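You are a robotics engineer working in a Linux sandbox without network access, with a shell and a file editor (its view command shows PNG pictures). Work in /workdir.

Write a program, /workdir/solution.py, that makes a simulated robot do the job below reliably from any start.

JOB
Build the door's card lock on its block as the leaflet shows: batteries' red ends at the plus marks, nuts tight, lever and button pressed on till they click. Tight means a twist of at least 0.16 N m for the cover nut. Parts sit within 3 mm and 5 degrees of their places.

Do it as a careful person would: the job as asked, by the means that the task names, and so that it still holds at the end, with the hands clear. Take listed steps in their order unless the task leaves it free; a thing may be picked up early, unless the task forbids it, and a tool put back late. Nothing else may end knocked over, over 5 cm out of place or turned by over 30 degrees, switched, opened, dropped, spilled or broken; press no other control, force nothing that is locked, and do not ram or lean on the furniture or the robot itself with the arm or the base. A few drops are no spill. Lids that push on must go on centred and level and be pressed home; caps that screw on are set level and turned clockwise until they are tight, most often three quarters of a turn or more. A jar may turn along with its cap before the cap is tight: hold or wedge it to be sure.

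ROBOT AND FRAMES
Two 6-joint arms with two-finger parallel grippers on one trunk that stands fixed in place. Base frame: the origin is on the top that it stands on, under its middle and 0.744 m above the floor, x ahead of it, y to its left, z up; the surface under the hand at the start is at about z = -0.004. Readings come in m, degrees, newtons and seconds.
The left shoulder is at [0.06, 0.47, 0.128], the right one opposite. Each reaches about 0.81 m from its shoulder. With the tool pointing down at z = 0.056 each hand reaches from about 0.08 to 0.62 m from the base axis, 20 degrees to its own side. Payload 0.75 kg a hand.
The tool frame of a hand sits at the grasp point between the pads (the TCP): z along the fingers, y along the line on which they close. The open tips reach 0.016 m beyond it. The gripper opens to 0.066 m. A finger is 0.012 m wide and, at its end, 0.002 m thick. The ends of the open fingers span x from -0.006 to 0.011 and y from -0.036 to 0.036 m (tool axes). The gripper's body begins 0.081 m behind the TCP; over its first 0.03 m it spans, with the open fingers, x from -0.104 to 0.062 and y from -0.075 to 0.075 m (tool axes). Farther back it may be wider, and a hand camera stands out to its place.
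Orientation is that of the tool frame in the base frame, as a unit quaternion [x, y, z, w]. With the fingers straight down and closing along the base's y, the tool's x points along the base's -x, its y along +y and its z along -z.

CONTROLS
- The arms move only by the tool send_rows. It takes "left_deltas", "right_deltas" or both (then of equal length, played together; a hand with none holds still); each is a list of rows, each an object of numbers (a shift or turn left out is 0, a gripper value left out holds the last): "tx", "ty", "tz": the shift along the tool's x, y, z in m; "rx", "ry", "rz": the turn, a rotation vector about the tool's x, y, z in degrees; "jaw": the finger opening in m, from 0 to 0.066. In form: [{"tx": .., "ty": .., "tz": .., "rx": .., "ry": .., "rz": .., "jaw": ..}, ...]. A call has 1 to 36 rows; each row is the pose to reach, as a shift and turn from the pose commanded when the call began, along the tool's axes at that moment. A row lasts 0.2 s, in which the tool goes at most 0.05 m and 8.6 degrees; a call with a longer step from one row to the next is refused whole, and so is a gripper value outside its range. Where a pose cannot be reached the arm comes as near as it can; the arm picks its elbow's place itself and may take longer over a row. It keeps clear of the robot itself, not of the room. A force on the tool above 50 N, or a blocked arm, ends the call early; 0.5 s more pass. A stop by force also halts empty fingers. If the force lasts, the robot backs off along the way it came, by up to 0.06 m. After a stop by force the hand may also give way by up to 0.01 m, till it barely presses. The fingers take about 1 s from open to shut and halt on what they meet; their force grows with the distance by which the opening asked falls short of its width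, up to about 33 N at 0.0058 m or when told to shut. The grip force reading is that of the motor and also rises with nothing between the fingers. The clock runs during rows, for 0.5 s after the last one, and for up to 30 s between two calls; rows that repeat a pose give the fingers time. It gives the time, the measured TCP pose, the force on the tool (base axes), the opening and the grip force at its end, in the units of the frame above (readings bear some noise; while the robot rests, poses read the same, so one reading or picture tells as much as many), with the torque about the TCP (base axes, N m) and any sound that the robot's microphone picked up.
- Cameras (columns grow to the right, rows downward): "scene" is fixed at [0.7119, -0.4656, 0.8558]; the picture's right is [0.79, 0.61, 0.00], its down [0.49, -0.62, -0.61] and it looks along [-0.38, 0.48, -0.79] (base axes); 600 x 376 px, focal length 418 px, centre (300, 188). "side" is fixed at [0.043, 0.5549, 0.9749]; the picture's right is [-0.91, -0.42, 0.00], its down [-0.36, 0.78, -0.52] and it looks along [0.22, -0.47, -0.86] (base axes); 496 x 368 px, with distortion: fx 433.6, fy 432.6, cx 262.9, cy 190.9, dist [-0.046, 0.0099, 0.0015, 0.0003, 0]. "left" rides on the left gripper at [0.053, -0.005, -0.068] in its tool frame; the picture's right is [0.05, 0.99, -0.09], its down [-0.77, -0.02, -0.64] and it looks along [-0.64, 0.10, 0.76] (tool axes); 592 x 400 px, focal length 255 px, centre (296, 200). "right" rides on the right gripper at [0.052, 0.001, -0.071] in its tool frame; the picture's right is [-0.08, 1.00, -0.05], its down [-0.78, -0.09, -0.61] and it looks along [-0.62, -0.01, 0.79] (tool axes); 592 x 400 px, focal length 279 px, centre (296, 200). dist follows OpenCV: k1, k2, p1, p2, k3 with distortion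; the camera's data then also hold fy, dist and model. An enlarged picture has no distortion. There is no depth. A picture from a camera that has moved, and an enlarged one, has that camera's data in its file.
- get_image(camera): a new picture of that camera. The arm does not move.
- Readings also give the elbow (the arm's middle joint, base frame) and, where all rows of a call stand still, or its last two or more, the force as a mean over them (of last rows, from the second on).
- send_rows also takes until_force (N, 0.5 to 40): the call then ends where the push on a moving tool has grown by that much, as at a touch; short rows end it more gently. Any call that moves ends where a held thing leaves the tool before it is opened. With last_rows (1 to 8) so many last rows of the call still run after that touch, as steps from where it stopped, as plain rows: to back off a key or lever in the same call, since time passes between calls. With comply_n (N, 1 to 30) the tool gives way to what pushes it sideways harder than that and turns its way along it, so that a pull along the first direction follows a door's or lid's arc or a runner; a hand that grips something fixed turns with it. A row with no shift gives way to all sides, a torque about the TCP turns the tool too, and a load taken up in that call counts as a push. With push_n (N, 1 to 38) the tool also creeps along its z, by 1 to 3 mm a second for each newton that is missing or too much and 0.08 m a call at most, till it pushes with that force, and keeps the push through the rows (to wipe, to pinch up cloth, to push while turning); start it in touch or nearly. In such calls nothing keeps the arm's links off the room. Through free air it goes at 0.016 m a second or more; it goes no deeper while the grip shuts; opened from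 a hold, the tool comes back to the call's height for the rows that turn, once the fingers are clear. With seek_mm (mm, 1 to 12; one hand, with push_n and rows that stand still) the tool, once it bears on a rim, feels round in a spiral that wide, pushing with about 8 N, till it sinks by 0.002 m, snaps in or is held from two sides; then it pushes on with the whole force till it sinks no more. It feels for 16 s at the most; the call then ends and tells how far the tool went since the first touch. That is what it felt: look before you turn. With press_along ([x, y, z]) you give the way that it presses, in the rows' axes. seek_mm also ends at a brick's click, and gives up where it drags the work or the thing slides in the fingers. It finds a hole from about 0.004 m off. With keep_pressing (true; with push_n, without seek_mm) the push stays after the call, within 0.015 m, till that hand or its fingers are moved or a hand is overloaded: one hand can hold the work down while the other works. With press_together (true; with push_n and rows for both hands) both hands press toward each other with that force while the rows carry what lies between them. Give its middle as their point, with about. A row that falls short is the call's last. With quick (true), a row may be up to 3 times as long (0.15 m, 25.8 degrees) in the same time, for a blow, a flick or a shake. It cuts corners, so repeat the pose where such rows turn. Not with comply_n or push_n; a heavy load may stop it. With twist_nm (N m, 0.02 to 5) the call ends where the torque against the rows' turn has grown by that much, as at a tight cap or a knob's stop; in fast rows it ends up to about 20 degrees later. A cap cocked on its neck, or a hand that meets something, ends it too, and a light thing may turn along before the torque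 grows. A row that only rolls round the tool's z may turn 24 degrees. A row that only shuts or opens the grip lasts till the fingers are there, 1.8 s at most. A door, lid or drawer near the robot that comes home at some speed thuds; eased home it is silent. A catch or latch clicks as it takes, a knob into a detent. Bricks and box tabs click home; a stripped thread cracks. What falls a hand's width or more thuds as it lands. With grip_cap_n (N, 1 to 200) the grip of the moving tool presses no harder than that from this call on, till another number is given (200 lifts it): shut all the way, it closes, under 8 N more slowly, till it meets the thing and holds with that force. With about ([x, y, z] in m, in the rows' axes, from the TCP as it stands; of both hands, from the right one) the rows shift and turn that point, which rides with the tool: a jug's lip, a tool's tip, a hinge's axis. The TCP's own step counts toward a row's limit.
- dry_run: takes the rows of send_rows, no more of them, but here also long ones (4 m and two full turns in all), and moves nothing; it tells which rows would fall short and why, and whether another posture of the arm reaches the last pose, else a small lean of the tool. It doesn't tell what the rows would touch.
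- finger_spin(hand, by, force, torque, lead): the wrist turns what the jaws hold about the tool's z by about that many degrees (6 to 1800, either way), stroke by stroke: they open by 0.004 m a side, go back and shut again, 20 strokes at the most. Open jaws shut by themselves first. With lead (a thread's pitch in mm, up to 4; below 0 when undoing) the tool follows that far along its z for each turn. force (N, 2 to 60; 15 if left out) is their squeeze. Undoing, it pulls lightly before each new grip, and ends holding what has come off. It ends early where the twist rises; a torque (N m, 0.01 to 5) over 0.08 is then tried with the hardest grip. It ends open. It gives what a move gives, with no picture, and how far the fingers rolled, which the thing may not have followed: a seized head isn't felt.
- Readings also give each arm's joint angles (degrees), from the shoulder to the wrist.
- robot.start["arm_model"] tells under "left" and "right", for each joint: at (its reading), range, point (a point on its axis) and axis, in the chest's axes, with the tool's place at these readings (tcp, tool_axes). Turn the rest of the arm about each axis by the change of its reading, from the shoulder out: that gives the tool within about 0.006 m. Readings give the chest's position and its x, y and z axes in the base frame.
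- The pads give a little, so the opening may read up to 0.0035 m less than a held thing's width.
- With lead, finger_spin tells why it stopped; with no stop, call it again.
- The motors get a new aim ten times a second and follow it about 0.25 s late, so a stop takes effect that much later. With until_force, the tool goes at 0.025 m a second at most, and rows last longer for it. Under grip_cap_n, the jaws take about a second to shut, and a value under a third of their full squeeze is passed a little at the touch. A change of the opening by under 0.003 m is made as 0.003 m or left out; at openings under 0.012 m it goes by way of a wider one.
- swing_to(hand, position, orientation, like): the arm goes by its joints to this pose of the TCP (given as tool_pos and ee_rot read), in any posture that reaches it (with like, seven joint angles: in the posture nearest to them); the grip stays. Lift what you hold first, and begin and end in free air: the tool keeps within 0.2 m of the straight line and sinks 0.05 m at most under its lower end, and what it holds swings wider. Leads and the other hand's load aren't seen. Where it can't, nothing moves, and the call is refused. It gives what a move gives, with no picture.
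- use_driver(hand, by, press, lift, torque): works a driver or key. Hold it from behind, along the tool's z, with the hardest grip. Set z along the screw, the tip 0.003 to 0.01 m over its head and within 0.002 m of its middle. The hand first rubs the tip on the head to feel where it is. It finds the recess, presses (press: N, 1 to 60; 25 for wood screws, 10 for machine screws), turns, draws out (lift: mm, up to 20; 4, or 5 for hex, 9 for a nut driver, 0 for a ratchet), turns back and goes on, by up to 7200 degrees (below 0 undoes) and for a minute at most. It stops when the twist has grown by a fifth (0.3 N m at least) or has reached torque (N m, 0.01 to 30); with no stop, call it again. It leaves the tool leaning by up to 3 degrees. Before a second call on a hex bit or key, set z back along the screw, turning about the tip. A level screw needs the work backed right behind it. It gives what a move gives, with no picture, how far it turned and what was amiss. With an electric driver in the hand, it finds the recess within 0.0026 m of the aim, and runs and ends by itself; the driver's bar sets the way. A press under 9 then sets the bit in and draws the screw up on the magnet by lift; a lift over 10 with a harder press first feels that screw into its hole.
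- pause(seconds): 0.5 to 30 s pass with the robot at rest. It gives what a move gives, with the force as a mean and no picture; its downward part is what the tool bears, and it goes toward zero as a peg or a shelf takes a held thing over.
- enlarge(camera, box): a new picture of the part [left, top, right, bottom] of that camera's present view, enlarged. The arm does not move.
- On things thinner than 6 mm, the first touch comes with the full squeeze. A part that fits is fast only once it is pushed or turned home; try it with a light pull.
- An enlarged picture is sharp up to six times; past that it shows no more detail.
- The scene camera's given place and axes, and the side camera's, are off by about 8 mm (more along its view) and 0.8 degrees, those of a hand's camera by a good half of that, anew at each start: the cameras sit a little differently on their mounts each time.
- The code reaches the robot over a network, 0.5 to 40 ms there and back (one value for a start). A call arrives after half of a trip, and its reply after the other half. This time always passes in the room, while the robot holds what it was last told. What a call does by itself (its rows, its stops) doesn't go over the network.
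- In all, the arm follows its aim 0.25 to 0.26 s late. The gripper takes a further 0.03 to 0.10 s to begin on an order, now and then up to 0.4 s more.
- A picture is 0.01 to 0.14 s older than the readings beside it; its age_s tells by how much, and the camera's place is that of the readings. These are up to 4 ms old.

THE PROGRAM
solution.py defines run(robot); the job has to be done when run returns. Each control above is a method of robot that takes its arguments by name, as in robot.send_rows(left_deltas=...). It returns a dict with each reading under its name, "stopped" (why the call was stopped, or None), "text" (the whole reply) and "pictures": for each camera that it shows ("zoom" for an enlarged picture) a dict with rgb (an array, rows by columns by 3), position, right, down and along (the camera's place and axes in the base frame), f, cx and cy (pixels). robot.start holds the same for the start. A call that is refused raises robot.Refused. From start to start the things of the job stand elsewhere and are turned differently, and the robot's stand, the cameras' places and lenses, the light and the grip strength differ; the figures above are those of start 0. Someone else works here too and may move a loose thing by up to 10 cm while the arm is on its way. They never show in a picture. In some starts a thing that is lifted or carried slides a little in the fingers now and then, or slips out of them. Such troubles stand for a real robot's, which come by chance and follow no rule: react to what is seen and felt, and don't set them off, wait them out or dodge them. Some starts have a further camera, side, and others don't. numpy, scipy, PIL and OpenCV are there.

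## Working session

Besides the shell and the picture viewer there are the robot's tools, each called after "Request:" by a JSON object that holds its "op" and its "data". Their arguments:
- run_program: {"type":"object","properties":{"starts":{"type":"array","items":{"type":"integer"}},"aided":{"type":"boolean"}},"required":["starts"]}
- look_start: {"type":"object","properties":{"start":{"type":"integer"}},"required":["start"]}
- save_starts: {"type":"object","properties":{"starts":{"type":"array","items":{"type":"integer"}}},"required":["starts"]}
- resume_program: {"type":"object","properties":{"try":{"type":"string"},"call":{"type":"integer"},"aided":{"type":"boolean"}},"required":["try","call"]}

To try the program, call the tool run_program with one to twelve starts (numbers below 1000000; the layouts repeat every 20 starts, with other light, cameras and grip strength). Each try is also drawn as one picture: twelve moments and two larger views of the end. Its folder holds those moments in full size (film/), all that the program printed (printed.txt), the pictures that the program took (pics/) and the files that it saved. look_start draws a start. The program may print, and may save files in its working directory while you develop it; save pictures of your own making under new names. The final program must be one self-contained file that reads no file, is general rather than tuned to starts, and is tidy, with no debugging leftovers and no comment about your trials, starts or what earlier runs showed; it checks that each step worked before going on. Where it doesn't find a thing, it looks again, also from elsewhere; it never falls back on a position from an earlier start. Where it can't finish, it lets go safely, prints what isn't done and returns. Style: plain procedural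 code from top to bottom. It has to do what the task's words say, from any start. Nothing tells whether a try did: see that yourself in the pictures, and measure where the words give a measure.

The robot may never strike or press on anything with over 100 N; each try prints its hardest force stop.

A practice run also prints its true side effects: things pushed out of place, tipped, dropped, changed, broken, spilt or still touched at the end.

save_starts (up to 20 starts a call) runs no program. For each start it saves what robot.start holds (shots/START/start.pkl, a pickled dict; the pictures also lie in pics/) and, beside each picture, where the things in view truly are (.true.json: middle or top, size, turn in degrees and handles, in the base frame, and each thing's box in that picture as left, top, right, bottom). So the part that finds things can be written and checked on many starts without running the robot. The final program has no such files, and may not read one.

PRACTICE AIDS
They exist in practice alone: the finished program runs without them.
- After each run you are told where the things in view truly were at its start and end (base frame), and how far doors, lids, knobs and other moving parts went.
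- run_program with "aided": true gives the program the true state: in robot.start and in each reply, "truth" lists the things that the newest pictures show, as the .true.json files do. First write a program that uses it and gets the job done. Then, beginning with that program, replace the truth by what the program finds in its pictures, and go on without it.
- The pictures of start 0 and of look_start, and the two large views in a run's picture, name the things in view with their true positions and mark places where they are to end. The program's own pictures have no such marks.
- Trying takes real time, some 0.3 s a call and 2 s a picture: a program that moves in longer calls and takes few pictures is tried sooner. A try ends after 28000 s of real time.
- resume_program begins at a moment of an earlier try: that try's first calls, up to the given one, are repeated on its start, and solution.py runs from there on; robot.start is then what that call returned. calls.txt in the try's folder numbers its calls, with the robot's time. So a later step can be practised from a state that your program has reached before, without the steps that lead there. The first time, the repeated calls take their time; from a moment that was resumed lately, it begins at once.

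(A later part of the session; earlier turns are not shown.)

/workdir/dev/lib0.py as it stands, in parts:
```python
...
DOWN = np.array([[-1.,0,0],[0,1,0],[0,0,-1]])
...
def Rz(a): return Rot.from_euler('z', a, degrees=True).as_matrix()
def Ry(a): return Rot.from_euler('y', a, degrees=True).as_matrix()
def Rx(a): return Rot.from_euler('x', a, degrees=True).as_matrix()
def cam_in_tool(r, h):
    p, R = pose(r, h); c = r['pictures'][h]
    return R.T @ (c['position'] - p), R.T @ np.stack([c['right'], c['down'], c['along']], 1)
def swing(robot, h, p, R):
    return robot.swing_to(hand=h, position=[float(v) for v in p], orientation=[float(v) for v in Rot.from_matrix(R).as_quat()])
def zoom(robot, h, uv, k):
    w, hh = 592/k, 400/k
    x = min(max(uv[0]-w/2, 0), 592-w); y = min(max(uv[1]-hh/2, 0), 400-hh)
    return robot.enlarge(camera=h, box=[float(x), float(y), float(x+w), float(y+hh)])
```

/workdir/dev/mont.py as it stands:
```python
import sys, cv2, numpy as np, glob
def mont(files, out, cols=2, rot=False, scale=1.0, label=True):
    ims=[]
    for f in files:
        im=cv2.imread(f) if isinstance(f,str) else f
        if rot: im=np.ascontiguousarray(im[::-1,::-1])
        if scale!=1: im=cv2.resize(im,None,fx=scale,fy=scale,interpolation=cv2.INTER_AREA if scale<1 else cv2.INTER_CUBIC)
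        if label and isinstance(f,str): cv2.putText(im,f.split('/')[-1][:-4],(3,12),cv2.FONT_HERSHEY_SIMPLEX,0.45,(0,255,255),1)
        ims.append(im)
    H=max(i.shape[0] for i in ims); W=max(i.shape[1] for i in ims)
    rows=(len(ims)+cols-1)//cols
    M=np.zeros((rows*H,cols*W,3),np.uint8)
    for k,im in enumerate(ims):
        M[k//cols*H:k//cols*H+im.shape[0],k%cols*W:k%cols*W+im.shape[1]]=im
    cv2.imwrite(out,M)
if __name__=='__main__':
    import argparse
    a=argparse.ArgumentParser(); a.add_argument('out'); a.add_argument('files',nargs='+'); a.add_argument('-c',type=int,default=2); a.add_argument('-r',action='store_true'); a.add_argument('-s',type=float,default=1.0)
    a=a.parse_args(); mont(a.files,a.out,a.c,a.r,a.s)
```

```bash
cd /workdir; cat >> dev/lib0.py <<'E'

SH={'left':np.array([0.06,0.47,0.1279]),'right':np.array([0.06,-0.47,0.1279])}
SG={'left':-1,'right':1}
L1=np.hypot(0.06,0.3); A1=np.degrees(np.arctan2(0.06,0.3)); L2=0.3; L3=0.1997
def fk(h,q):
    s=SG[h]; B=Rz(s*q[0]); F=B@Ry(q[1]+q[2]); R=F@Rz(s*q[3])@Ry(q[4])@Rz(s*q[5])
    return SH[h]+B@Ry(q[1]+A1)[:,2]*L1+F[:,2]*L2+R[:,2]*L3, R
def ik(h,p,R):
    s=SG[h]; w=p-R[:,2]*L3-SH[h]; az=np.degrees(np.arctan2(w[1],w[0])); r=np.hypot(w[0],w[1]); d=np.linalg.norm(w)
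    if d>L1+L2: return None
    a=np.degrees(np.arctan2(r,w[2])); b=np.degrees(np.arccos((L1*L1+d*d-L2*L2)/(2*L1*d))); c=np.degrees(np.arccos((L2*L2+d*d-L1*L1)/(2*L2*d)))
    q2=a-b-A1; q3=a+c-q2
    M=(Rz(az)@Ry(q2+q3)).T@R
    q5=np.degrees(np.arccos(M[2,2])); q4=np.degrees(np.arctan2(M[1,2],M[0,2])); q6=np.degrees(np.arctan2(M[2,1],-M[2,0]))
    return np.array([s*az,q2,q3,s*q4,q5,s*q6])
def joints(r,h): return np.delete(np.array(r[h+'_joint angles']),2)
E
python3 - <<'E'
import sys; sys.path.insert(0,'dev')
from lib0 import *
for i in range(0,20):
    s=pickle.load(open(f'shots/{i}/start.pkl','rb'))
    out=[]
    for h in ('left','right'):
        m=s['arm_model'][h]; q=np.delete(m['at'],2); p,R=fk(h,q)
        out+= [m['point'][1], np.round((p-np.array(m['tcp'])-s['chest position'])*1000,1), np.round((p-s[h+'_tool_pos'])*1000,1)]
    cs=[]
    for h in ('left','right'):
        cp,cR=cam_in_tool(s,h); cs+=[np.round(cp*1000), np.round(cR[:,2],2), s['pictures'][h]['f'], s['pictures'][h]['rgb'].shape[:2], s['pictures'][h].get('dist')]
    if i<3: print(i,s['chest position'],*out)
    print(i,*cs, s['pictures']['scene']['rgb'].shape[:2], 'side' in s['pictures'])
print(ik('left',*fk('left',np.array([40,20,60,10,80,-100.]))),ik('right',*fk('right',np.array([40,20,60,10,80,-100.]))))
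E
cat dev/lib0.py > solution.py; cat >> solution.py <<'E'
def run(robot):
    rng=np.random.default_rng(0)
    log=[]; pics=[]
    park = {'left': [0.25,0.35,0.25], 'right': [0.25,-0.35,0.25]}
    B=np.array([t for t in robot.start['truth'] if t['name']=='lock block'][0]['centre'])
    for h,o,sg in (('left','right',1),('right','left',-1)):
        swing(robot,o,park[o],DOWN)
        for P0,R in (([B[0],B[1]+0.09*sg,0.16],Rx(-20*sg)@DOWN),([B[0],B[1]+0.04*sg,0.16],Rz(-90*sg)@Ry(-25)@DOWN),([0.25,0.3*sg,0.13],Rz(-40*sg)@DOWN)):
            P=np.array(P0)
            while ik(h,P+[0.03,-0.03*sg,0.03],R) is None: P+=[-0.005,0.005*sg,0]
            r=swing(robot,h,P,R); log.append((h,P.copy(),R.copy(),{k:v for k,v in r.items() if k!='text'}))
            Pc,Rc=P.copy(),R.copy()
            for i in range(26):
                s=1.0 if i%13<7 else 0.15
                if s==1.0:
                    Pn=P+rng.uniform(-1,1,3)*0.02; Rn=Rot.from_rotvec(rng.uniform(-1,1,3)*4,degrees=True).as_matrix()@R
                else:
                    Pn=Pc+rng.uniform(-1,1,3)*0.002; Rn=Rot.from_rotvec(rng.uniform(-1,1,3)*0.4,degrees=True).as_matrix()@Rc
                d=Rc.T@(Pn-Pc); w=Rot.from_matrix(Rc.T@Rn).as_rotvec(degrees=True)
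                rows=[dict(zip(('tx','ty','tz','rx','ry','rz'),map(float,np.r_[d,w]*f))) for f in (0.5,1,1,1)]
                r=robot.send_rows(**{h+'_deltas':rows}); Pc,Rc=Pn,Rn
                log.append((h,Pc.copy(),Rc.copy(),{k:v for k,v in r.items() if k!='text'}))
                if P0[0]>0.3 and (i<12):
                    pics.append((len(log)-1,robot.get_image(camera=h)['pictures'][h]))
    pickle.dump((robot.start,log,pics),open('ident.pkl','wb'))
E
```

```text
0 [0.0001, -0.0, 0.1279] [0.06, 0.47, 0.0] [ 0.1 -0.3 -0.1] [ 0.2 -0.2 -0.3] [0.06, -0.47, 0.0] [-0.   0.4 -0.2] [ 0.2  0.6 -0.3]
0 [ 53.  -4. -67.] [-0.64  0.1   0.76] 254.9 (400, 592) None [ 52.   1. -70.] [-0.62 -0.01  0.79] 279.0 (400, 592) None (376, 600) True
1 [-0.0, -0.0, 0.1278] [0.06, 0.47, 0.0] [ 0.2 -0.4 -0. ] [ 0.3 -0.4 -0.1] [0.06, -0.47, 0.0] [ 0.2  0.3 -0.1] [ 0.2  0.2 -0.3]
1 [ 53.   2. -69.] [-0.64  0.01  0.77] 261.3 (400, 592) None [ 48.   6. -65.] [-0.62 -0.01  0.78] 280.4 (400, 592) None (376, 600) True
2 [0.0001, -0.0002, 0.1279] [0.06, 0.47, 0.0] [ 0.1 -0.1 -0.2] [ 0.1 -0.1 -0.2] [0.06, -0.47, 0.0] [ 0.1  0.5 -0. ] [ 0.3  0.3 -0.2]
2 [ 56.  -6. -69.] [-0.56  0.09  0.82] 280.5 (400, 592) None [ 55.  -0. -70.] [-0.61 -0.06  0.79] 228.1 (400, 592) None (376, 600) True
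3 [ 55.  -2. -66.] [-0.5   0.07  0.86] 260.0 (400, 592) None [ 54.   0. -69.] [-0.51 -0.09  0.85] 251.1 (400, 592) None (376, 600) True
4 [ 52.  -3. -69.] [-0.52 -0.02  0.86] 238.3 (400, 592) None [ 52.   7. -67.] [-0.62 -0.08  0.78] 260.9 (400, 592) None (376, 600) True
5 [ 52.   1. -67.] [-0.49  0.08  0.87] 273.6 (400, 592) None [ 56.   6. -70.] [-0.58 -0.1   0.81] 256.1 (400, 592) None (376, 600) True
6 [ 49.  -4. -67.] [-0.54 -0.01  0.84] 238.3 (400, 592) None [ 44.   3. -64.] [-0.57 -0.07  0.82] 257.9 (400, 592) None (376, 600) True
7 [ 48.  -7. -70.] [-0.61  0.    0.79] 248.1 (400, 592) None [ 51.   4. -67.] [-0.52 -0.08  0.85] 271.7 (400, 592) None (376, 600) True
8 [ 48.  -8. -64.] [-0.62  0.    0.78] 241.6 (400, 592) None [ 46.   7. -68.] [-0.51  0.01  0.86] 260.3 (400, 592) None (376, 600) True
9 [ 50.  -2. -70.] [-0.54  0.01  0.84] 287.4 (400, 592) None [ 54.  -2. -66.] [-0.61 -0.04  0.79] 269.1 (400, 592) None (376, 600) True
10 [ 50.  -7. -70.] [-0.61 -0.03  0.79] 230.9 (400, 592) None [ 48.   9. -65.] [-0.58 -0.06  0.81] 271.8 (400, 592) None (376, 600) True
11 [ 55.  -7. -70.] [-0.55  0.09  0.83] 282.7 (400, 592) None [ 56.   2. -69.] [-0.58  0.02  0.81] 272.3 (400, 592) None (376, 600) True
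12 [ 55.   3. -65.] [-0.52 -0.04  0.85] 235.5 (400, 592) None [ 54.   6. -68.] [-0.54  0.03  0.84] 243.7 (400, 592) None (376, 600) True
13 [ 50.  -2. -66.] [-0.61  0.01  0.79] 249.5 (400, 592) None [ 51.  -3. -65.] [-0.54  0.    0.84] 241.3 (400, 592) None (376, 600) True
14 [ 52.  -5. -65.] [-0.54  0.04  0.84] 231.2 (400, 592) None [ 44.   1. -65.] [-0.64  0.01  0.77] 276.3 (400, 592) None (376, 600) True
15 [ 51.  -7. -66.] [-0.55 -0.01  0.84] 228.5 (400, 592) None [ 46.   1. -65.] [-0.56 -0.03  0.83] 233.6 (400, 592) None (376, 600) True
16 [ 52.  -1. -67.] [-0.55  0.1   0.83] 278.9 (400, 592) None [ 48.   0. -68.] [-0.61 -0.01  0.79] 280.0 (400, 592) None (376, 600) True
17 [ 55.  -6. -68.] [-0.53  0.1   0.85] 282.3 (400, 592) None [ 51.   2. -66.] [-0.64 -0.    0.76] 236.1 (400, 592) None (376, 600) True
18 [ 52.  -4. -66.] [-0.55 -0.01  0.83] 230.5 (400, 592) None [ 48.   8. -66.] [-0.57 -0.08  0.82] 231.8 (400, 592) None (376, 600) True
19 [ 47.  -1. -65.] [-0.62  0.08  0.78] 271.1 (400, 592) None [ 55.   1. -70.] [-0.5  -0.07  0.86] 264.0 (400, 592) None (376, 600) True
[  40.   20.   60.   10.   80. -100.] [  40.   20.   60.   10.   80. -100.]
```

Request:
{"op": "run_program", "data": {"starts": [0,1,2], "aided": true}}

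```text
start 0: the program ran to its end; ended at 219 s after 212 calls; force stops 0; side effects: none; picture: runs/009_start0/film.png
truly, at the start (base frame, m): square spindle middle [0.427, 0.303, 0.041], turned -14.0 degrees; spring cassette middle [0.4, 0.454, 0.008], turned -47.0 degrees; clutch wheel middle [0.473, 0.341, 0.013], turned -128.0 degrees; bolt bush middle [0.455, 0.377, 0.013], turned 87.0 degrees; lock motor middle [0.33, 0.246, 0.017], turned -178.0 degrees; reader circuit middle [0.218, 0.402, 0.015], turned -77.0 degrees; battery holder middle [0.241, -0.255, 0.014], turned -178.0 degrees; lock battery middle [0.501, -0.234, 0.013], turned 60.0 degrees; lock battery middle [0.326, -0.142, 0.013], turned 176.0 degrees; lock battery middle [0.205, -0.038, 0.013], turned -137.0 degrees; lock cover middle [0.277, 0.041, 0.028], turned 98.0 degrees; cover nut middle [0.321, -0.198, 0.015], turned -21.0 degrees; cover nut middle [0.331, -0.375, 0.006], turned 45.0 degrees; bolt button middle [0.386, -0.377, 0.007], turned 86.0 degrees; lock lever middle [0.172, 0.268, 0.016], turned -60.0 degrees; lock block middle [0.412, 0.048, 0.049], turned -87.0 degrees
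truly, at the end (base frame, m): square spindle middle [0.427, 0.303, 0.041], turned -14.0 degrees; spring cassette middle [0.4, 0.454, 0.008], turned -47.0 degrees; clutch wheel middle [0.473, 0.341, 0.013], turned -128.0 degrees; bolt bush middle [0.455, 0.377, 0.013], turned 87.0 degrees; lock motor middle [0.33, 0.246, 0.017], turned -178.0 degrees; reader circuit middle [0.218, 0.402, 0.015], turned -77.0 degrees; battery holder middle [0.241, -0.255, 0.014], turned -178.0 degrees; lock battery middle [0.501, -0.234, 0.013], turned 60.0 degrees; lock battery middle [0.326, -0.142, 0.013], turned 176.0 degrees; lock battery middle [0.205, -0.038, 0.013], turned -137.0 degrees; lock cover middle [0.277, 0.041, 0.028], turned 98.0 degrees; cover nut middle [0.321, -0.198, 0.015], turned -21.0 degrees; cover nut middle [0.331, -0.375, 0.006], turned 45.0 degrees; bolt button middle [0.386, -0.377, 0.007], turned 86.0 degrees; lock lever middle [0.172, 0.268, 0.016], turned -60.0 degrees; door lock work board middle [0.352, 0.044, 0.012], turned -87.0 degrees

start 1: the program ran to its end; ended at 219 s after 212 calls; force stops 0; side effects: none; picture: runs/009_start1/film.png
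truly, at the start (base frame, m): square spindle middle [0.451, 0.321, 0.042], turned 107.0 degrees; spring cassette middle [0.513, 0.464, 0.012], turned 121.0 degrees; clutch wheel middle [0.294, 0.283, 0.014], turned -170.0 degrees; bolt bush middle [0.441, 0.482, 0.003], turned -70.0 degrees; lock motor middle [0.182, 0.155, 0.018], turned -21.0 degrees; reader circuit middle [0.312, 0.426, 0.016], turned 65.0 degrees; battery holder middle [0.465, -0.264, 0.015], turned 29.0 degrees; lock battery middle [0.424, -0.212, 0.015], turned -168.0 degrees; lock battery middle [0.378, -0.17, 0.015], turned 96.0 degrees; lock battery middle [0.19, -0.141, 0.015], turned 34.0 degrees; lock cover middle [0.26, 0.078, 0.029], turned 92.0 degrees; cover nut middle [0.284, -0.213, 0.016], turned 179.0 degrees; cover nut middle [0.314, -0.337, 0.005], turned -169.0 degrees; bolt button middle [0.379, -0.275, 0.019], turned -173.0 degrees; lock lever middle [0.226, 0.348, 0.026], turned 179.0 degrees; lock block middle [0.398, 0.081, 0.05], turned -91.0 degrees
truly, at the end (base frame, m): square spindle middle [0.451, 0.321, 0.042], turned 107.0 degrees; spring cassette middle [0.513, 0.464, 0.012], turned 121.0 degrees; clutch wheel middle [0.294, 0.283, 0.014], turned -170.0 degrees; bolt bush middle [0.441, 0.482, 0.003], turned -70.0 degrees; lock motor middle [0.182, 0.155, 0.018], turned -21.0 degrees; reader circuit middle [0.312, 0.426, 0.016], turned 65.0 degrees; battery holder middle [0.465, -0.264, 0.015], turned 29.0 degrees; lock battery middle [0.424, -0.212, 0.015], turned -168.0 degrees; lock battery middle [0.378, -0.17, 0.015], turned 96.0 degrees; lock battery middle [0.19, -0.141, 0.015], turned 34.0 degrees; lock cover middle [0.26, 0.078, 0.029], turned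 92.0 degrees; cover nut middle [0.284, -0.213, 0.016], turned 179.0 degrees; cover nut middle [0.314, -0.337, 0.005], turned -169.0 degrees; bolt button middle [0.379, -0.275, 0.019], turned -173.0 degrees; lock lever middle [0.226, 0.348, 0.026], turned 179.0 degrees; door lock work board middle [0.338, 0.082, 0.013], turned -91.0 degrees

start 2: the program ran to its end; ended at 222 s after 212 calls; force stops 0; side effects: none; picture: runs/009_start2/film.png
truly, at the start (base frame, m): square spindle middle [0.431, 0.189, 0.038], turned -87.0 degrees; spring cassette middle [0.281, 0.296, 0.01], turned -85.0 degrees; clutch wheel middle [0.314, 0.163, 0.01], turned 20.0 degrees; bolt bush middle [0.364, 0.32, 0.01], turned -162.0 degrees; lock motor middle [0.291, 0.226, 0.014], turned -49.0 degrees; reader circuit middle [0.475, 0.291, 0.012], turned -127.0 degrees; battery holder middle [0.458, -0.395, 0.011], turned -132.0 degrees; lock battery middle [0.224, -0.371, 0.011], turned -169.0 degrees; lock battery middle [0.37, -0.332, 0.011], turned 3.0 degrees; lock battery middle [0.259, -0.241, 0.011], turned 20.0 degrees; lock cover middle [0.255, -0.065, 0.025], turned 94.0 degrees; cover nut middle [0.288, -0.302, 0.012], turned 133.0 degrees; cover nut middle [0.342, -0.408, 0.012], turned -128.0 degrees; bolt button middle [0.373, -0.39, 0.015], turned 91.0 degrees; lock lever middle [0.19, 0.175, 0.016], turned 31.0 degrees; lock block middle [0.4, -0.054, 0.046], turned -86.0 degrees
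truly, at the end (base frame, m): square spindle middle [0.431, 0.189, 0.038], turned -87.0 degrees; spring cassette middle [0.281, 0.296, 0.01], turned -85.0 degrees; clutch wheel middle [0.314, 0.163, 0.01], turned 20.0 degrees; bolt bush middle [0.364, 0.32, 0.01], turned -162.0 degrees; lock motor middle [0.291, 0.226, 0.014], turned -49.0 degrees; reader circuit middle [0.475, 0.291, 0.012], turned -127.0 degrees; battery holder middle [0.458, -0.395, 0.011], turned -132.0 degrees; lock battery middle [0.224, -0.371, 0.011], turned -169.0 degrees; lock battery middle [0.37, -0.332, 0.011], turned 3.0 degrees; lock battery middle [0.259, -0.241, 0.011], turned 20.0 degrees; lock cover middle [0.255, -0.065, 0.025], turned 94.0 degrees; cover nut middle [0.288, -0.302, 0.012], turned 133.0 degrees; cover nut middle [0.342, -0.408, 0.012], turned -128.0 degrees; bolt button middle [0.373, -0.39, 0.015], turned 91.0 degrees; lock lever middle [0.19, 0.175, 0.016], turned 31.0 degrees; door lock work board middle [0.34, -0.058, 0.009], turned -86.0 degrees
```

```bash
cd /workdir; ls runs
```

```text
002_start0
003_start0
004_start0
005_start0
006_start0
007_start0
008_start0
008_start1
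008_start2
009_start0
009_start1
009_start2
```

```bash
cd /workdir; cat > dev/ident.py <<'E'
import sys; sys.path.insert(0,'dev')
from lib0 import *
def jac(h,q):
    p0,R0=fk(h,q); J=np.zeros((6,6))
    for i in range(6):
        d=q.copy(); d[i]+=1e-3; p,R=fk(h,d)
        J[:3,i]=(p-p0)/np.radians(1e-3); J[3:,i]=Rot.from_matrix(R@R0.T).as_rotvec()/np.radians(1e-3)
    return J
np.set_printoptions(precision=2,suppress=True,linewidth=200)
for st in (0,1,2):
    s,log,pics=pickle.load(open(f'runs/009_start{st}/ident.pkl','rb'))
    for g in range(6):
        L=log[g*27:(g+1)*27]; h=L[0][0]
        qc=np.array([ik(h,P,R) for _,P,R,r in L]); qr=np.array([joints(r,h) for *_,r in L])
        tau=np.array([jac(h,q).T@np.r_[r[h+'_force'],r[h+'_wrist_torque']] for q,(*_,r) in zip(qr,L)])
        e=qr-qc; dq=np.diff(qr,axis=0); e=e[1:]; tau=tau[1:]
        o=[]
        for j in range(6):
            up=dq[:,j]>0.35; dn=dq[:,j]<-0.35
            if up.sum()<2 or dn.sum()<2: o.append('      --                      '); continue
            k=np.polyfit(e[:,j],tau[:,j],1)[0]
            o.append(f"s{(e[up,j].mean()+e[dn,j].mean())/2:5.2f} d{(e[dn,j].mean()-e[up,j].mean())/2:5.2f} ±{np.r_[e[up,j]-e[up,j].mean(),e[dn,j]-e[dn,j].mean()].std():4.2f} k{k:5.2f} t{(tau[dn,j].mean()+tau[up,j].mean())/2:5.2f}")
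        print(st,h[0],qr.mean(0).round(0)); print('    ',' | '.join(o))
E
python3 dev/ident.py; D=runs/009_start0/pics; Z=($(ls $D/*left.png)); Y=($(ls $D/*right.png)); python3 dev/mont.py v/a.png ${Z[1]} ${Z[14]} ${Y[1]} ${Y[14]} -r
```

```text
0 l [35. 18. 81. 19. 72. 30.]
     s 0.03 d 0.11 ±0.05 k 1.58 t-0.05 | s 1.10 d 0.70 ±0.09 k-0.03 t 0.15 | s 0.45 d 0.46 ±0.18 k 5.26 t 0.43 | s-0.13 d 0.09 ±0.14 k 0.19 t-0.05 | s 0.07 d 0.15 ±0.20 k-1.60 t-0.07 | s-0.01 d 0.06 ±0.14 k 0.03 t-0.00
0 l [ 40.  23.  76.  19.  67. -54.]
     s-0.01 d 0.09 ±0.07 k 0.31 t 0.02 | s 1.19 d 0.76 ±0.12 k-0.27 t 0.33 | s 0.45 d 0.41 ±0.23 k 5.07 t-0.39 | s-0.16 d 0.09 ±0.11 k 0.11 t-0.13 | s 0.08 d 0.16 ±0.23 k-0.38 t 0.38 | s-0.00 d 0.10 ±0.15 k-0.02 t 0.00
0 l [ 40. -16. 127.   0.  70.   0.]
     s 0.01 d 0.16 ±0.10 k 0.33 t-0.07 | s 0.66 d 0.30 ±0.14 k 0.29 t 0.46 | s 0.28 d 0.45 ±0.14 k 3.85 t 0.01 | s 0.02 d 0.13 ±0.09 k 0.11 t-0.05 | s 0.04 d 0.19 ±0.12 k 0.05 t-0.38 | s-0.08 d 0.16 ±0.15 k-0.01 t-0.01
0 r [46. 30. 65. 16. 73. 43.]
     s 0.04 d 0.07 ±0.08 k 0.36 t 0.20 | s 1.27 d 0.83 ±0.09 k-0.38 t 0.60 | s 0.45 d 0.32 ±0.18 k 6.00 t 0.12 | s-0.09 d 0.18 ±0.16 k 0.06 t-0.01 | s 0.11 d 0.16 ±0.17 k-2.56 t-0.15 | s 0.05 d 0.20 ±0.22 k-0.00 t 0.01
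0 r [ 48.  33.  60.  17.  70. -44.]
     s 0.00 d 0.04 ±0.09 k 0.53 t 0.20 | s 1.26 d 0.92 ±0.10 k-0.17 t 0.32 | s 0.48 d 0.39 ±0.23 k 4.27 t 0.19 | s-0.03 d 0.22 ±0.10 k 0.42 t 0.06 | s 0.02 d 0.18 ±0.20 k-3.21 t 0.33 | s-0.08 d 0.19 ±0.12 k-0.01 t 0.01
0 r [ 43. -14. 126.   0.  69.   2.]
     s 0.01 d 0.16 ±0.13 k 0.42 t 0.02 | s 0.52 d 0.35 ±0.12 k 0.29 t 0.20 | s 0.39 d 0.35 ±0.14 k 3.90 t-0.03 | s-0.05 d 0.11 ±0.13 k-0.06 t 0.03 | s 0.01 d 0.18 ±0.11 k 0.50 t-0.26 | s-0.03 d 0.16 ±0.23 k 0.03 t-0.00
1 l [33. 12. 89. 19. 70. 27.]
     s-0.00 d 0.15 ±0.09 k 0.81 t-0.04 | s 1.07 d 0.68 ±0.10 k 0.06 t 0.09 | s 0.31 d 0.39 ±0.18 k 5.11 t 0.21 | s-0.15 d 0.15 ±0.12 k-0.17 t-0.00 | s 0.08 d 0.21 ±0.18 k-0.50 t-0.22 | s 0.01 d 0.17 ±0.17 k-0.00 t 0.01
1 l [ 38.  16.  86.  20.  65. -57.]
     s 0.02 d 0.09 ±0.09 k 0.65 t-0.00 | s 1.09 d 0.79 ±0.17 k-0.01 t 0.52 | s 0.39 d 0.45 ±0.24 k 3.88 t-0.08 | s-0.26 d 0.12 ±0.14 k 0.21 t-0.12 | s-0.01 d 0.17 ±0.19 k-2.10 t 0.16 | s 0.02 d 0.11 ±0.18 k 0.04 t-0.01
1 l [ 40. -16. 127.   0.  70.   0.]
     s-0.01 d 0.21 ±0.14 k 0.45 t-0.01 | s 0.72 d 0.36 ±0.14 k 0.16 t 0.33 | s 0.28 d 0.42 ±0.10 k 3.41 t-0.15 | s-0.05 d 0.19 ±0.12 k-0.12 t 0.00 | s-0.02 d 0.11 ±0.18 k 1.08 t-0.18 | s-0.05 d 0.16 ±0.18 k-0.01 t-0.01
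1 r [50. 30. 65. 15. 72. 47.]
     s 0.04 d 0.00 ±0.09 k-0.69 t 0.12 | s 1.28 d 0.91 ±0.16 k-0.43 t 0.60 | s 0.43 d 0.48 ±0.31 k 4.26 t 0.18 | s-0.08 d 0.11 ±0.15 k 0.38 t-0.04 | s 0.05 d 0.18 ±0.25 k-1.92 t-0.28 | s 0.07 d 0.12 ±0.17 k-0.07 t 0.01
1 r [ 52.  34.  60.  16.  69. -40.]
     s 0.04 d 0.00 ±0.09 k 0.97 t 0.17 | s 1.33 d 0.95 ±0.20 k-0.33 t 0.26 | s 0.46 d 0.41 ±0.34 k 3.90 t-0.26 | s-0.19 d 0.19 ±0.15 k 0.31 t-0.01 | s 0.10 d 0.20 ±0.26 k-1.96 t-0.16 | s-0.06 d 0.20 ±0.13 k 0.06 t-0.00
1 r [ 43. -14. 126.   0.  69.   2.]
     s 0.03 d 0.10 ±0.12 k 0.08 t-0.01 | s 0.71 d 0.47 ±0.12 k 0.35 t 0.15 | s 0.27 d 0.37 ±0.13 k 3.61 t 0.05 | s-0.08 d 0.17 ±0.13 k 0.05 t 0.04 | s-0.00 d 0.17 ±0.15 k 0.15 t-0.09 | s 0.00 d 0.20 ±0.21 k 0.01 t 0.02
2 l [46. 31. 61. 16. 76. 43.]
     s-0.04 d 0.09 ±0.09 k 2.07 t-0.20 | s 1.28 d 0.84 ±0.12 k-0.84 t 0.51 | s 0.43 d 0.56 ±0.23 k 4.93 t 0.36 | s 0.01 d 0.16 ±0.10 k 0.36 t-0.02 | s 0.05 d 0.17 ±0.24 k-4.20 t 0.37 | s-0.10 d 0.13 ±0.10 k-0.01 t-0.00
2 l [ 50.  34.  58.  16.  71. -42.]
     s 0.03 d 0.08 ±0.07 k 0.65 t 0.18 | s 1.29 d 0.78 ±0.19 k-0.88 t 0.78 | s 0.57 d 0.39 ±0.31 k 5.42 t 0.10 | s-0.25 d 0.22 ±0.16 k 0.22 t-0.13 | s-0.05 d 0.08 ±0.26 k-1.03 t 0.62 | s-0.02 d 0.18 ±0.14 k 0.04 t 0.00
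2 l [ 40. -16. 127.   0.  70.   0.]
     s-0.05 d 0.15 ±0.15 k 0.39 t-0.02 | s 0.59 d 0.35 ±0.12 k 0.54 t 0.51 | s 0.38 d 0.42 ±0.07 k 3.60 t-0.15 | s 0.00 d 0.16 ±0.13 k-0.07 t-0.00 | s-0.02 d 0.17 ±0.10 k 0.61 t-0.27 | s-0.10 d 0.19 ±0.16 k 0.02 t 0.00
2 r [37. 14. 89. 19. 67. 32.]
     s 0.03 d 0.12 ±0.06 k 0.54 t-0.16 | s 1.08 d 0.66 ±0.08 k 0.36 t 0.12 | s 0.42 d 0.34 ±0.15 k 4.38 t-0.21 | s-0.10 d 0.10 ±0.11 k 0.16 t-0.04 | s 0.06 d 0.27 ±0.21 k-0.84 t-0.19 | s 0.03 d 0.12 ±0.14 k 0.01 t-0.00
2 r [ 40.  20.  81.  20.  65. -54.]
     s-0.02 d 0.09 ±0.09 k-0.65 t 0.02 | s 1.15 d 0.75 ±0.11 k 0.01 t 0.45 | s 0.43 d 0.34 ±0.17 k 5.41 t-0.02 | s-0.17 d 0.14 ±0.17 k 0.45 t-0.00 | s 0.05 d 0.12 ±0.11 k-1.07 t-0.08 | s 0.03 d 0.06 ±0.23 k 0.02 t-0.00
2 r [ 43. -14. 126.   0.  69.   2.]
     s 0.04 d 0.15 ±0.11 k 0.46 t-0.04 | s 0.64 d 0.42 ±0.12 k 0.12 t 0.22 | s 0.35 d 0.40 ±0.07 k 4.10 t 0.07 | s-0.04 d 0.08 ±0.16 k 0.04 t-0.01 | s 0.03 d 0.24 ±0.11 k 0.08 t-0.13 | s 0.01 d 0.10 ±0.22 k 0.03 t 0.01
```

View /workdir/v/a.png

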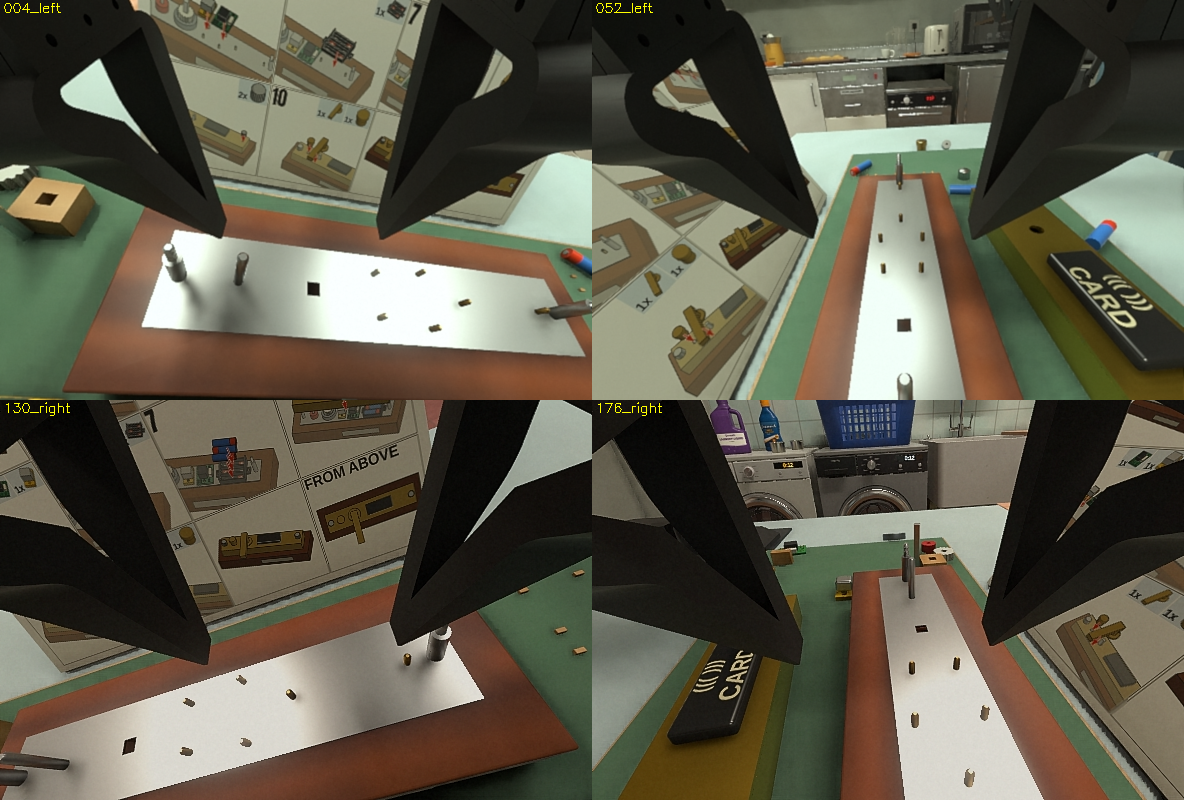

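```bash
cd /workdir; cat > dev/ident2.py <<'E'
import sys; sys.path.insert(0,'dev')
from lib0 import *
np.set_printoptions(precision=2,suppress=True,linewidth=200,floatmode='fixed',sign=' ')
s,log,pics=pickle.load(open(f'runs/009_start0/ident.pkl','rb'))
for g in (0,):
    L=log[g*27:(g+1)*27]; h=L[0][0]
    qc=np.array([ik(h,P,R) for _,P,R,r in L]); qr=np.array([joints(r,h) for *_,r in L])
    for i in range(1,27):
        print(i,qc[i]-qc[i-1],qr[i]-qr[i-1],qr[i]-qc[i])
E
python3 dev/ident2.py
```

```text
1 [-1.07  1.97  1.62  4.99 -4.06 -0.09] [-1.10  0.30  2.10  5.30 -4.40 -0.40] [ 0.13  0.36  0.04 -0.15  0.21  0.12]
2 [ 0.07  0.92 -6.99 -6.18 11.71 -2.71] [-0.10  0.90 -6.00 -6.10 11.20 -2.70] [-0.04  0.34  1.02 -0.07 -0.30  0.13]
3 [ 0.28  1.95 -3.09  4.72 -3.19  3.41] [ 0.20  2.20 -3.60  4.60 -2.30  3.30] [-0.12  0.59  0.51 -0.19  0.59  0.02]
4 [ 0.41 -5.45 13.81  0.51 -9.67 -2.36] [  0.30  -4.10  13.30   0.70 -10.10  -2.60] [-0.23  1.94 -0.01 -0.00  0.16 -0.22]
5 [  1.43   3.51 -14.33  -7.44  13.78   6.98] [  1.50   1.90 -13.20  -7.40  13.30   7.30] [-0.16  0.33  1.13  0.04 -0.32  0.10]
6 [-0.83  0.31  6.56  2.22 -7.89 -6.11] [-0.50  0.40  5.60  1.90 -7.60 -6.10] [ 0.17  0.42  0.16 -0.28 -0.04  0.11]
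7 [-2.58 -5.38  2.53  2.97  2.27 -2.41] [-2.60 -3.90  2.10  2.70  2.20 -2.20] [ 0.15  1.90 -0.27 -0.55 -0.11  0.32]
8 [ 0.22  0.11 -0.16 -0.45 -0.08  0.37] [ 0.00  0.00  0.00  0.00  0.00  0.00] [-0.06  1.79 -0.11 -0.10 -0.03 -0.06]
9 [-0.20 -0.28  0.24  0.43  0.35 -0.53] [ 0.00 -0.30  0.40  0.00  0.10  0.00] [ 0.14  1.77  0.05 -0.53 -0.28  0.48]
10 [ 0.31  0.10 -0.16 -0.32  0.02 -0.00] [ 0.00  0.00  0.00  0.10  0.60 -0.30] [-0.17  1.68  0.21 -0.11  0.30  0.18]
11 [ 0.24  0.03  0.26 -0.18 -0.49  0.26] [ 0.20  0.00  0.00  0.00  0.00  0.00] [-0.21  1.65 -0.05  0.07  0.78 -0.08]
12 [-0.21 -0.49  0.90  0.36 -0.50 -0.08] [ 0.00 -0.20  0.80  0.00 -0.90  0.00] [-0.00  1.95 -0.15 -0.29  0.38 -0.01]
13 [-0.19 -0.29  0.43  0.08 -0.15  0.15] [-0.10 -0.30  0.40  0.30 -0.20  0.00] [ 0.09  1.94 -0.18 -0.07  0.33 -0.16]
14 [ 1.08  5.48 -7.33 -2.15  0.79  5.38] [ 0.90  4.00 -6.40 -2.20  0.60  5.40] [-0.09  0.46  0.74 -0.12  0.15 -0.14]
15 [ 2.54 -4.97  7.06 -5.19 -3.12  2.11] [ 2.50 -3.70  6.50 -4.90 -3.20  2.10] [-0.13  1.73  0.18  0.16  0.07 -0.15]
16 [-4.38  6.13 -3.68  4.99  3.34 -2.51] [-4.10  4.70 -2.60  4.70  2.90 -2.50] [ 0.15  0.29  1.26 -0.13 -0.37 -0.14]
17 [ 2.76 -7.28  4.05 -1.53  0.60 -2.85] [ 2.60 -5.80  2.70 -1.50  1.10 -2.60] [-0.01  1.77 -0.09 -0.10  0.13  0.12]
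18 [-2.04  3.22  0.65  1.60 -6.17  1.72] [-2.00  1.80  0.70  1.40 -6.00  1.40] [ 0.03  0.36 -0.04 -0.30  0.30 -0.20]
19 [ 0.50 -3.12  2.88  6.16  2.18 -7.90] [ 0.40 -1.80  3.10  6.30  1.90 -7.70] [-0.07  1.67  0.18 -0.16  0.02 -0.00]
20 [ -1.27   5.74 -10.95  -0.37   6.10   1.59] [ -1.00   4.50 -10.30  -0.40   6.00   1.50] [ 0.20  0.44  0.83 -0.20 -0.07 -0.09]
21 [ 0.12 -0.15 -0.15 -0.16  0.19 -0.00] [ 0.00  0.00 -0.10  0.00  0.20  0.30] [ 0.09  0.58  0.88 -0.04 -0.06  0.21]
22 [-0.06  0.39 -0.26  0.20 -0.14 -0.10] [ 0.00  0.20 -0.30  0.00  0.00  0.00] [ 0.15  0.39  0.84 -0.24  0.09  0.31]
23 [-0.19  0.29 -0.25  0.20  0.16 -0.05] [ 0.00  0.20 -0.20  0.00  0.00  0.00] [ 0.34  0.30  0.89 -0.44 -0.07  0.36]
24 [-0.13  0.62 -1.00  0.09  0.76 -0.14] [-0.20  0.70 -1.00  0.00  0.60 -0.10] [ 0.27  0.38  0.89 -0.53 -0.24  0.40]
25 [-0.03 -0.23  0.64 -0.26 -0.39  0.12] [-0.10  0.00  0.00  0.10 -0.10 -0.20] [ 0.19  0.61  0.25 -0.17  0.06  0.08]
26 [ 0.29 -0.34  0.80 -0.21 -0.68  0.23] [ 0.00  0.00  0.50 -0.20 -0.60  0.10] [-0.09  0.95 -0.05 -0.16  0.14 -0.06]
```

```bash
cd /workdir; cat >> dev/lib0.py <<'E'
def rows_for(Pc,Rc,poses):
    out=[]
    for P,R in poses:
        out.append(dict(zip(('tx','ty','tz','rx','ry','rz'),map(float,np.r_[Rc.T@(P-Pc),Rot.from_matrix(Rc.T@R).as_rotvec(degrees=True)]))))
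    return out
def strip(r): return {k:v for k,v in r.items() if k not in('text','truth')}
E
cat dev/lib0.py > solution.py; cat >> solution.py <<'E'
def run(robot):
    log=[]; pics=[]
    T={t['name']:t for t in robot.start['truth']}
    B=np.array(T['lock block']['centre']); Cv=np.array(T['lock cover']['centre'])
    park = {'left': [0.25,0.35,0.25], 'right': [0.25,-0.35,0.25]}
    for h,o,sg in (('right','left',-1),('left','right',1)):
        swing(robot,o,park[o],DOWN)
        for P0,R in (([B[0]-0.02,B[1]+0.11*sg,0.13],DOWN),([B[0]-0.01,B[1]+0.04*sg,0.13],Rx(-12*sg)@Ry(-12)@DOWN),([B[0],B[1]+0.1*sg,0.14],Rz(-90*sg)@Ry(-25)@DOWN),([Cv[0],Cv[1]+0.08*sg,0.13],DOWN),([Cv[0],Cv[1]+0.04*sg,0.13],Rz(-90*sg)@Ry(-10)@DOWN)):
            P=np.array(P0)
            while ik(h,P+[0.01,-0.01*sg,0.01],R) is None: P+=[-0.005,0.005*sg,0]
            r=swing(robot,h,P,R); r=robot.pause(seconds=1.0)
            pic=[robot.get_image(camera=h)['pictures'][h]]
            for u in (100,296,492): pic.append(zoom(robot,h,(u,100),2.5)['pictures']['zoom'])
            pics.append((h,strip(r),pic))
    h='left'
    P=np.array([B[0],B[1]+0.08,0.13]); R=Rx(-10)@Ry(-10)@DOWN
    r=swing(robot,h,P,R); q0=ik(h,P,R); Pc,Rc=P,R
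    for j in range(6):
        amp=(8,14,10,8,8,8)[j]
        for k in list(range(1,amp+1,1))+list(range(amp-1,-1,-1)):
            q=q0.copy(); q[j]+=0.15*k
            Pn,Rn=fk(h,q)
            r=robot.send_rows(left_deltas=rows_for(Pc,Rc,[(Pn,Rn)]*2)); Pc,Rc=Pn,Rn
            log.append((j,q,strip(r),robot.get_image(camera=h)['pictures'][h] if k%2==0 else None))
    pickle.dump((robot.start,log,pics),open('ident.pkl','wb'))
E
```

```text
(no output)
```

Request:
{"op": "run_program", "data": {"starts": [0], "aided": true}}

```text
start 0: the program ran to its end; ended at 141 s after 231 calls; force stops 0; side effects: none; picture: runs/010_start0/film.png
truly, at the start (base frame, m): square spindle middle [0.427, 0.303, 0.041], turned -14.0 degrees; spring cassette middle [0.4, 0.454, 0.008], turned -47.0 degrees; clutch wheel middle [0.473, 0.341, 0.013], turned -128.0 degrees; bolt bush middle [0.455, 0.377, 0.013], turned 87.0 degrees; lock motor middle [0.33, 0.246, 0.017], turned -178.0 degrees; reader circuit middle [0.218, 0.402, 0.015], turned -77.0 degrees; battery holder middle [0.241, -0.255, 0.014], turned -178.0 degrees; lock battery middle [0.501, -0.234, 0.013], turned 60.0 degrees; lock battery middle [0.326, -0.142, 0.013], turned 176.0 degrees; lock battery middle [0.205, -0.038, 0.013], turned -137.0 degrees; lock cover middle [0.277, 0.041, 0.028], turned 98.0 degrees; cover nut middle [0.321, -0.198, 0.015], turned -21.0 degrees; cover nut middle [0.331, -0.375, 0.006], turned 45.0 degrees; bolt button middle [0.386, -0.377, 0.007], turned 86.0 degrees; lock lever middle [0.172, 0.268, 0.016], turned -60.0 degrees; lock block middle [0.412, 0.048, 0.049], turned -87.0 degrees
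truly, at the end (base frame, m): square spindle middle [0.427, 0.303, 0.041], turned -14.0 degrees; spring cassette middle [0.4, 0.454, 0.008], turned -47.0 degrees; clutch wheel middle [0.473, 0.341, 0.013], turned -128.0 degrees; bolt bush middle [0.455, 0.377, 0.013], turned 87.0 degrees; lock motor middle [0.33, 0.246, 0.017], turned -178.0 degrees; reader circuit middle [0.218, 0.402, 0.015], turned -77.0 degrees; battery holder middle [0.241, -0.255, 0.014], turned -178.0 degrees; lock battery middle [0.501, -0.234, 0.013], turned 60.0 degrees; lock battery middle [0.326, -0.142, 0.013], turned 176.0 degrees; lock battery middle [0.205, -0.038, 0.013], turned -137.0 degrees; lock cover middle [0.277, 0.041, 0.028], turned 98.0 degrees; cover nut middle [0.321, -0.198, 0.015], turned -21.0 degrees; cover nut middle [0.331, -0.375, 0.006], turned 45.0 degrees; bolt button middle [0.386, -0.377, 0.007], turned 86.0 degrees; lock lever middle [0.172, 0.268, 0.016], turned -60.0 degrees; lock block middle [0.412, 0.048, 0.049], turned -87.0 degrees
```

```bash
cd /workdir; cat > dev/ident3.py <<'E'
import sys; sys.path.insert(0,'dev')
from lib0 import *
from mont import mont
np.set_printoptions(precision=1,suppress=True,linewidth=250,floatmode='fixed',sign=' ')
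s,log,pics=pickle.load(open(f'runs/010_start0/ident.pkl','rb'))
q0=log[-1][1]
for j in range(6):
    L=[l for l in log if l[0]==j]
    print('joint',j); 
    print(' cmd',np.array([l[1][j]-q0[j] for l in L]))
    for i in range(6): 
        a=np.array([joints(l[2],'left')[i]-q0[i] for l in L])
        if i==j or np.ptp(a)>0.15: print(f' q{i} ',a)
ims=[cv2.cvtColor(p['rgb'],cv2.COLOR_RGB2BGR) for h,r,P in pics for p in P]
mont([ims[i] for i in (21,22,23,25,26,1)],'v/a.png',2,True)
mont([ims[i] for i in (32,33,34,35,38,12)],'v/b.png',2,True)
E
python3 dev/ident3.py
```

```text
joint 0
 cmd [ 0.1  0.3  0.5  0.6  0.8  0.9  1.0  1.2  1.0  0.9  0.8  0.6  0.5  0.3  0.1  0.0]
 q0  [ 0.1  0.1  0.4  0.4  0.5  0.6  0.8  1.0  1.0  1.0  0.8  0.8  0.6  0.3  0.3  0.3]
 q3  [ 0.2  0.2  0.1 -0.0  0.1  0.1  0.2  0.2  0.2  0.2  0.3  0.3  0.3  0.3  0.3 -0.1]
 q4  [ 0.3  0.3  0.0 -0.1 -0.1 -0.1 -0.1 -0.1 -0.1 -0.1 -0.1 -0.1 -0.1 -0.1 -0.1 -0.1]
 q5  [-0.3 -0.2  0.0  0.0 -0.2 -0.2 -0.3 -0.3 -0.3 -0.4 -0.5 -0.5 -0.5 -0.5 -0.5 -0.1]
joint 1
 cmd [ 0.1  0.3  0.4  0.6  0.8  0.9  1.1  1.2  1.4  1.5  1.6  1.8  1.9  2.1  1.9  1.8  1.6  1.5  1.4  1.2  1.1  0.9  0.8  0.6  0.4  0.3  0.1  0.0]
 q0  [ 0.3  0.2  0.2  0.1  0.1  0.1  0.1  0.1  0.1  0.1  0.1  0.1  0.1  0.1  0.1  0.1  0.1  0.1  0.1  0.1  0.1  0.1  0.1  0.1  0.1  0.1  0.1  0.1]
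 q1  [ 0.5  0.8  0.9  0.9  1.2  1.2  1.3  1.6  1.6  1.9  2.0  2.1  2.4  2.4  2.4  2.4  2.4  2.4  2.4  2.4  2.4  2.4  2.4  2.4  2.4  2.4  2.2  2.1]
 q2  [ 0.6  0.5  0.5  0.5  0.5  0.5  0.5  0.5  0.5  0.5  0.5  0.5  0.5  0.5  0.5  0.5  0.3  0.3  0.3  0.3  0.3  0.3  0.3  0.2  0.2  0.2  0.2  0.2]
 q3  [-0.1 -0.0 -0.0 -0.0 -0.0 -0.0 -0.0 -0.0 -0.0 -0.0 -0.0 -0.0 -0.0 -0.0 -0.0 -0.0  0.2 -0.0 -0.0  0.2  0.1  0.1  0.1 -0.0 -0.0 -0.0 -0.0 -0.0]
 q4  [-0.1  0.2  0.2  0.1  0.1  0.1  0.0  0.1  0.1  0.3  0.3  0.0  0.3  0.3  0.3  0.5  0.5  0.5  0.5  0.3  0.2  0.2  0.2  0.2  0.2  0.2  0.2  0.2]
 q5  [-0.1 -0.2 -0.2 -0.3  0.1  0.1  0.1  0.0  0.0  0.0  0.0  0.0  0.0  0.0  0.0  0.0  0.0  0.0  0.0 -0.1 -0.1 -0.1 -0.1 -0.1 -0.1 -0.1 -0.1 -0.1]
joint 2
 cmd [ 0.2  0.3  0.5  0.6  0.8  0.9  1.0  1.2  1.3  1.5  1.3  1.2  1.0  0.9  0.8  0.6  0.5  0.3  0.2  0.0]
 q1  [ 2.0  1.8  1.8  1.8  1.8  1.8  1.8  1.8  1.8  1.8  1.8  1.8  1.8  1.8  1.8  1.8  1.8  1.8  1.8  1.8]
 q2  [ 0.2  0.4  0.7  0.8  0.7  1.0  1.2  1.2  1.3  1.4  1.5  1.5  1.5  1.5  1.2  1.2  0.9  0.9  0.9  0.7]
 q3  [-0.0 -0.0 -0.0  0.1  0.1  0.1  0.1 -0.1 -0.1 -0.1 -0.1 -0.1 -0.1  0.2  0.2  0.2  0.2  0.2  0.2 -0.0]
 q4  [ 0.2  0.0 -0.2  0.2  0.2  0.0 -0.1  0.1  0.1  0.1  0.1  0.0  0.3  0.3  0.3  0.2  0.3  0.3  0.3 -0.1]
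 q5  [-0.1 -0.1 -0.1 -0.2 -0.2 -0.2 -0.2 -0.2 -0.2 -0.2 -0.2 -0.2 -0.2 -0.4 -0.4 -0.4 -0.4 -0.4 -0.4  0.2]
joint 3
 cmd [ 0.2  0.3  0.4  0.6  0.8  0.9  1.1  1.2  1.1  0.9  0.8  0.6  0.4  0.3  0.2  0.0]
 q3  [-0.0  0.3  0.3  0.3  0.6  0.6  0.9  0.9  0.9  0.9  0.9  1.0  1.0  0.4  0.4  0.4]
 q5  [ 0.2  0.2  0.2  0.2  0.1  0.1  0.1  0.1  0.1  0.1  0.1  0.0  0.0  0.0  0.0  0.0]
joint 4
 cmd [ 0.1  0.3  0.5  0.6  0.8  0.9  1.0  1.2  1.0  0.9  0.8  0.6  0.5  0.3  0.1  0.0]
 q3  [ 0.3  0.2  0.1  0.1  0.1 -0.1 -0.1 -0.1 -0.1 -0.1 -0.1  0.2  0.2  0.2  0.2  0.2]
 q4  [ 0.3  0.3  0.4  0.4  0.4  1.0  1.0  1.0  1.0  1.0  1.0  1.0  1.0  0.2  0.2  0.2]
joint 5
 cmd [ 0.1  0.3  0.5  0.6  0.8  0.9  1.0  1.2  1.0  0.9  0.8  0.6  0.5  0.3  0.1  0.0]
 q3  [ 0.2  0.2  0.2 -0.0 -0.0 -0.0  0.1  0.1  0.1 -0.1 -0.1 -0.1 -0.1 -0.1 -0.1 -0.1]
 q4  [ 0.2  0.2  0.2 -0.1 -0.1 -0.1  0.0  0.0  0.0  0.0  0.0  0.0  0.0  0.0  0.0  0.0]
 q5  [ 0.1  0.1  0.1  0.6  0.6  0.6  0.9  0.9  0.9  1.0  1.0  0.8  0.8  0.8  0.6  0.6]
```

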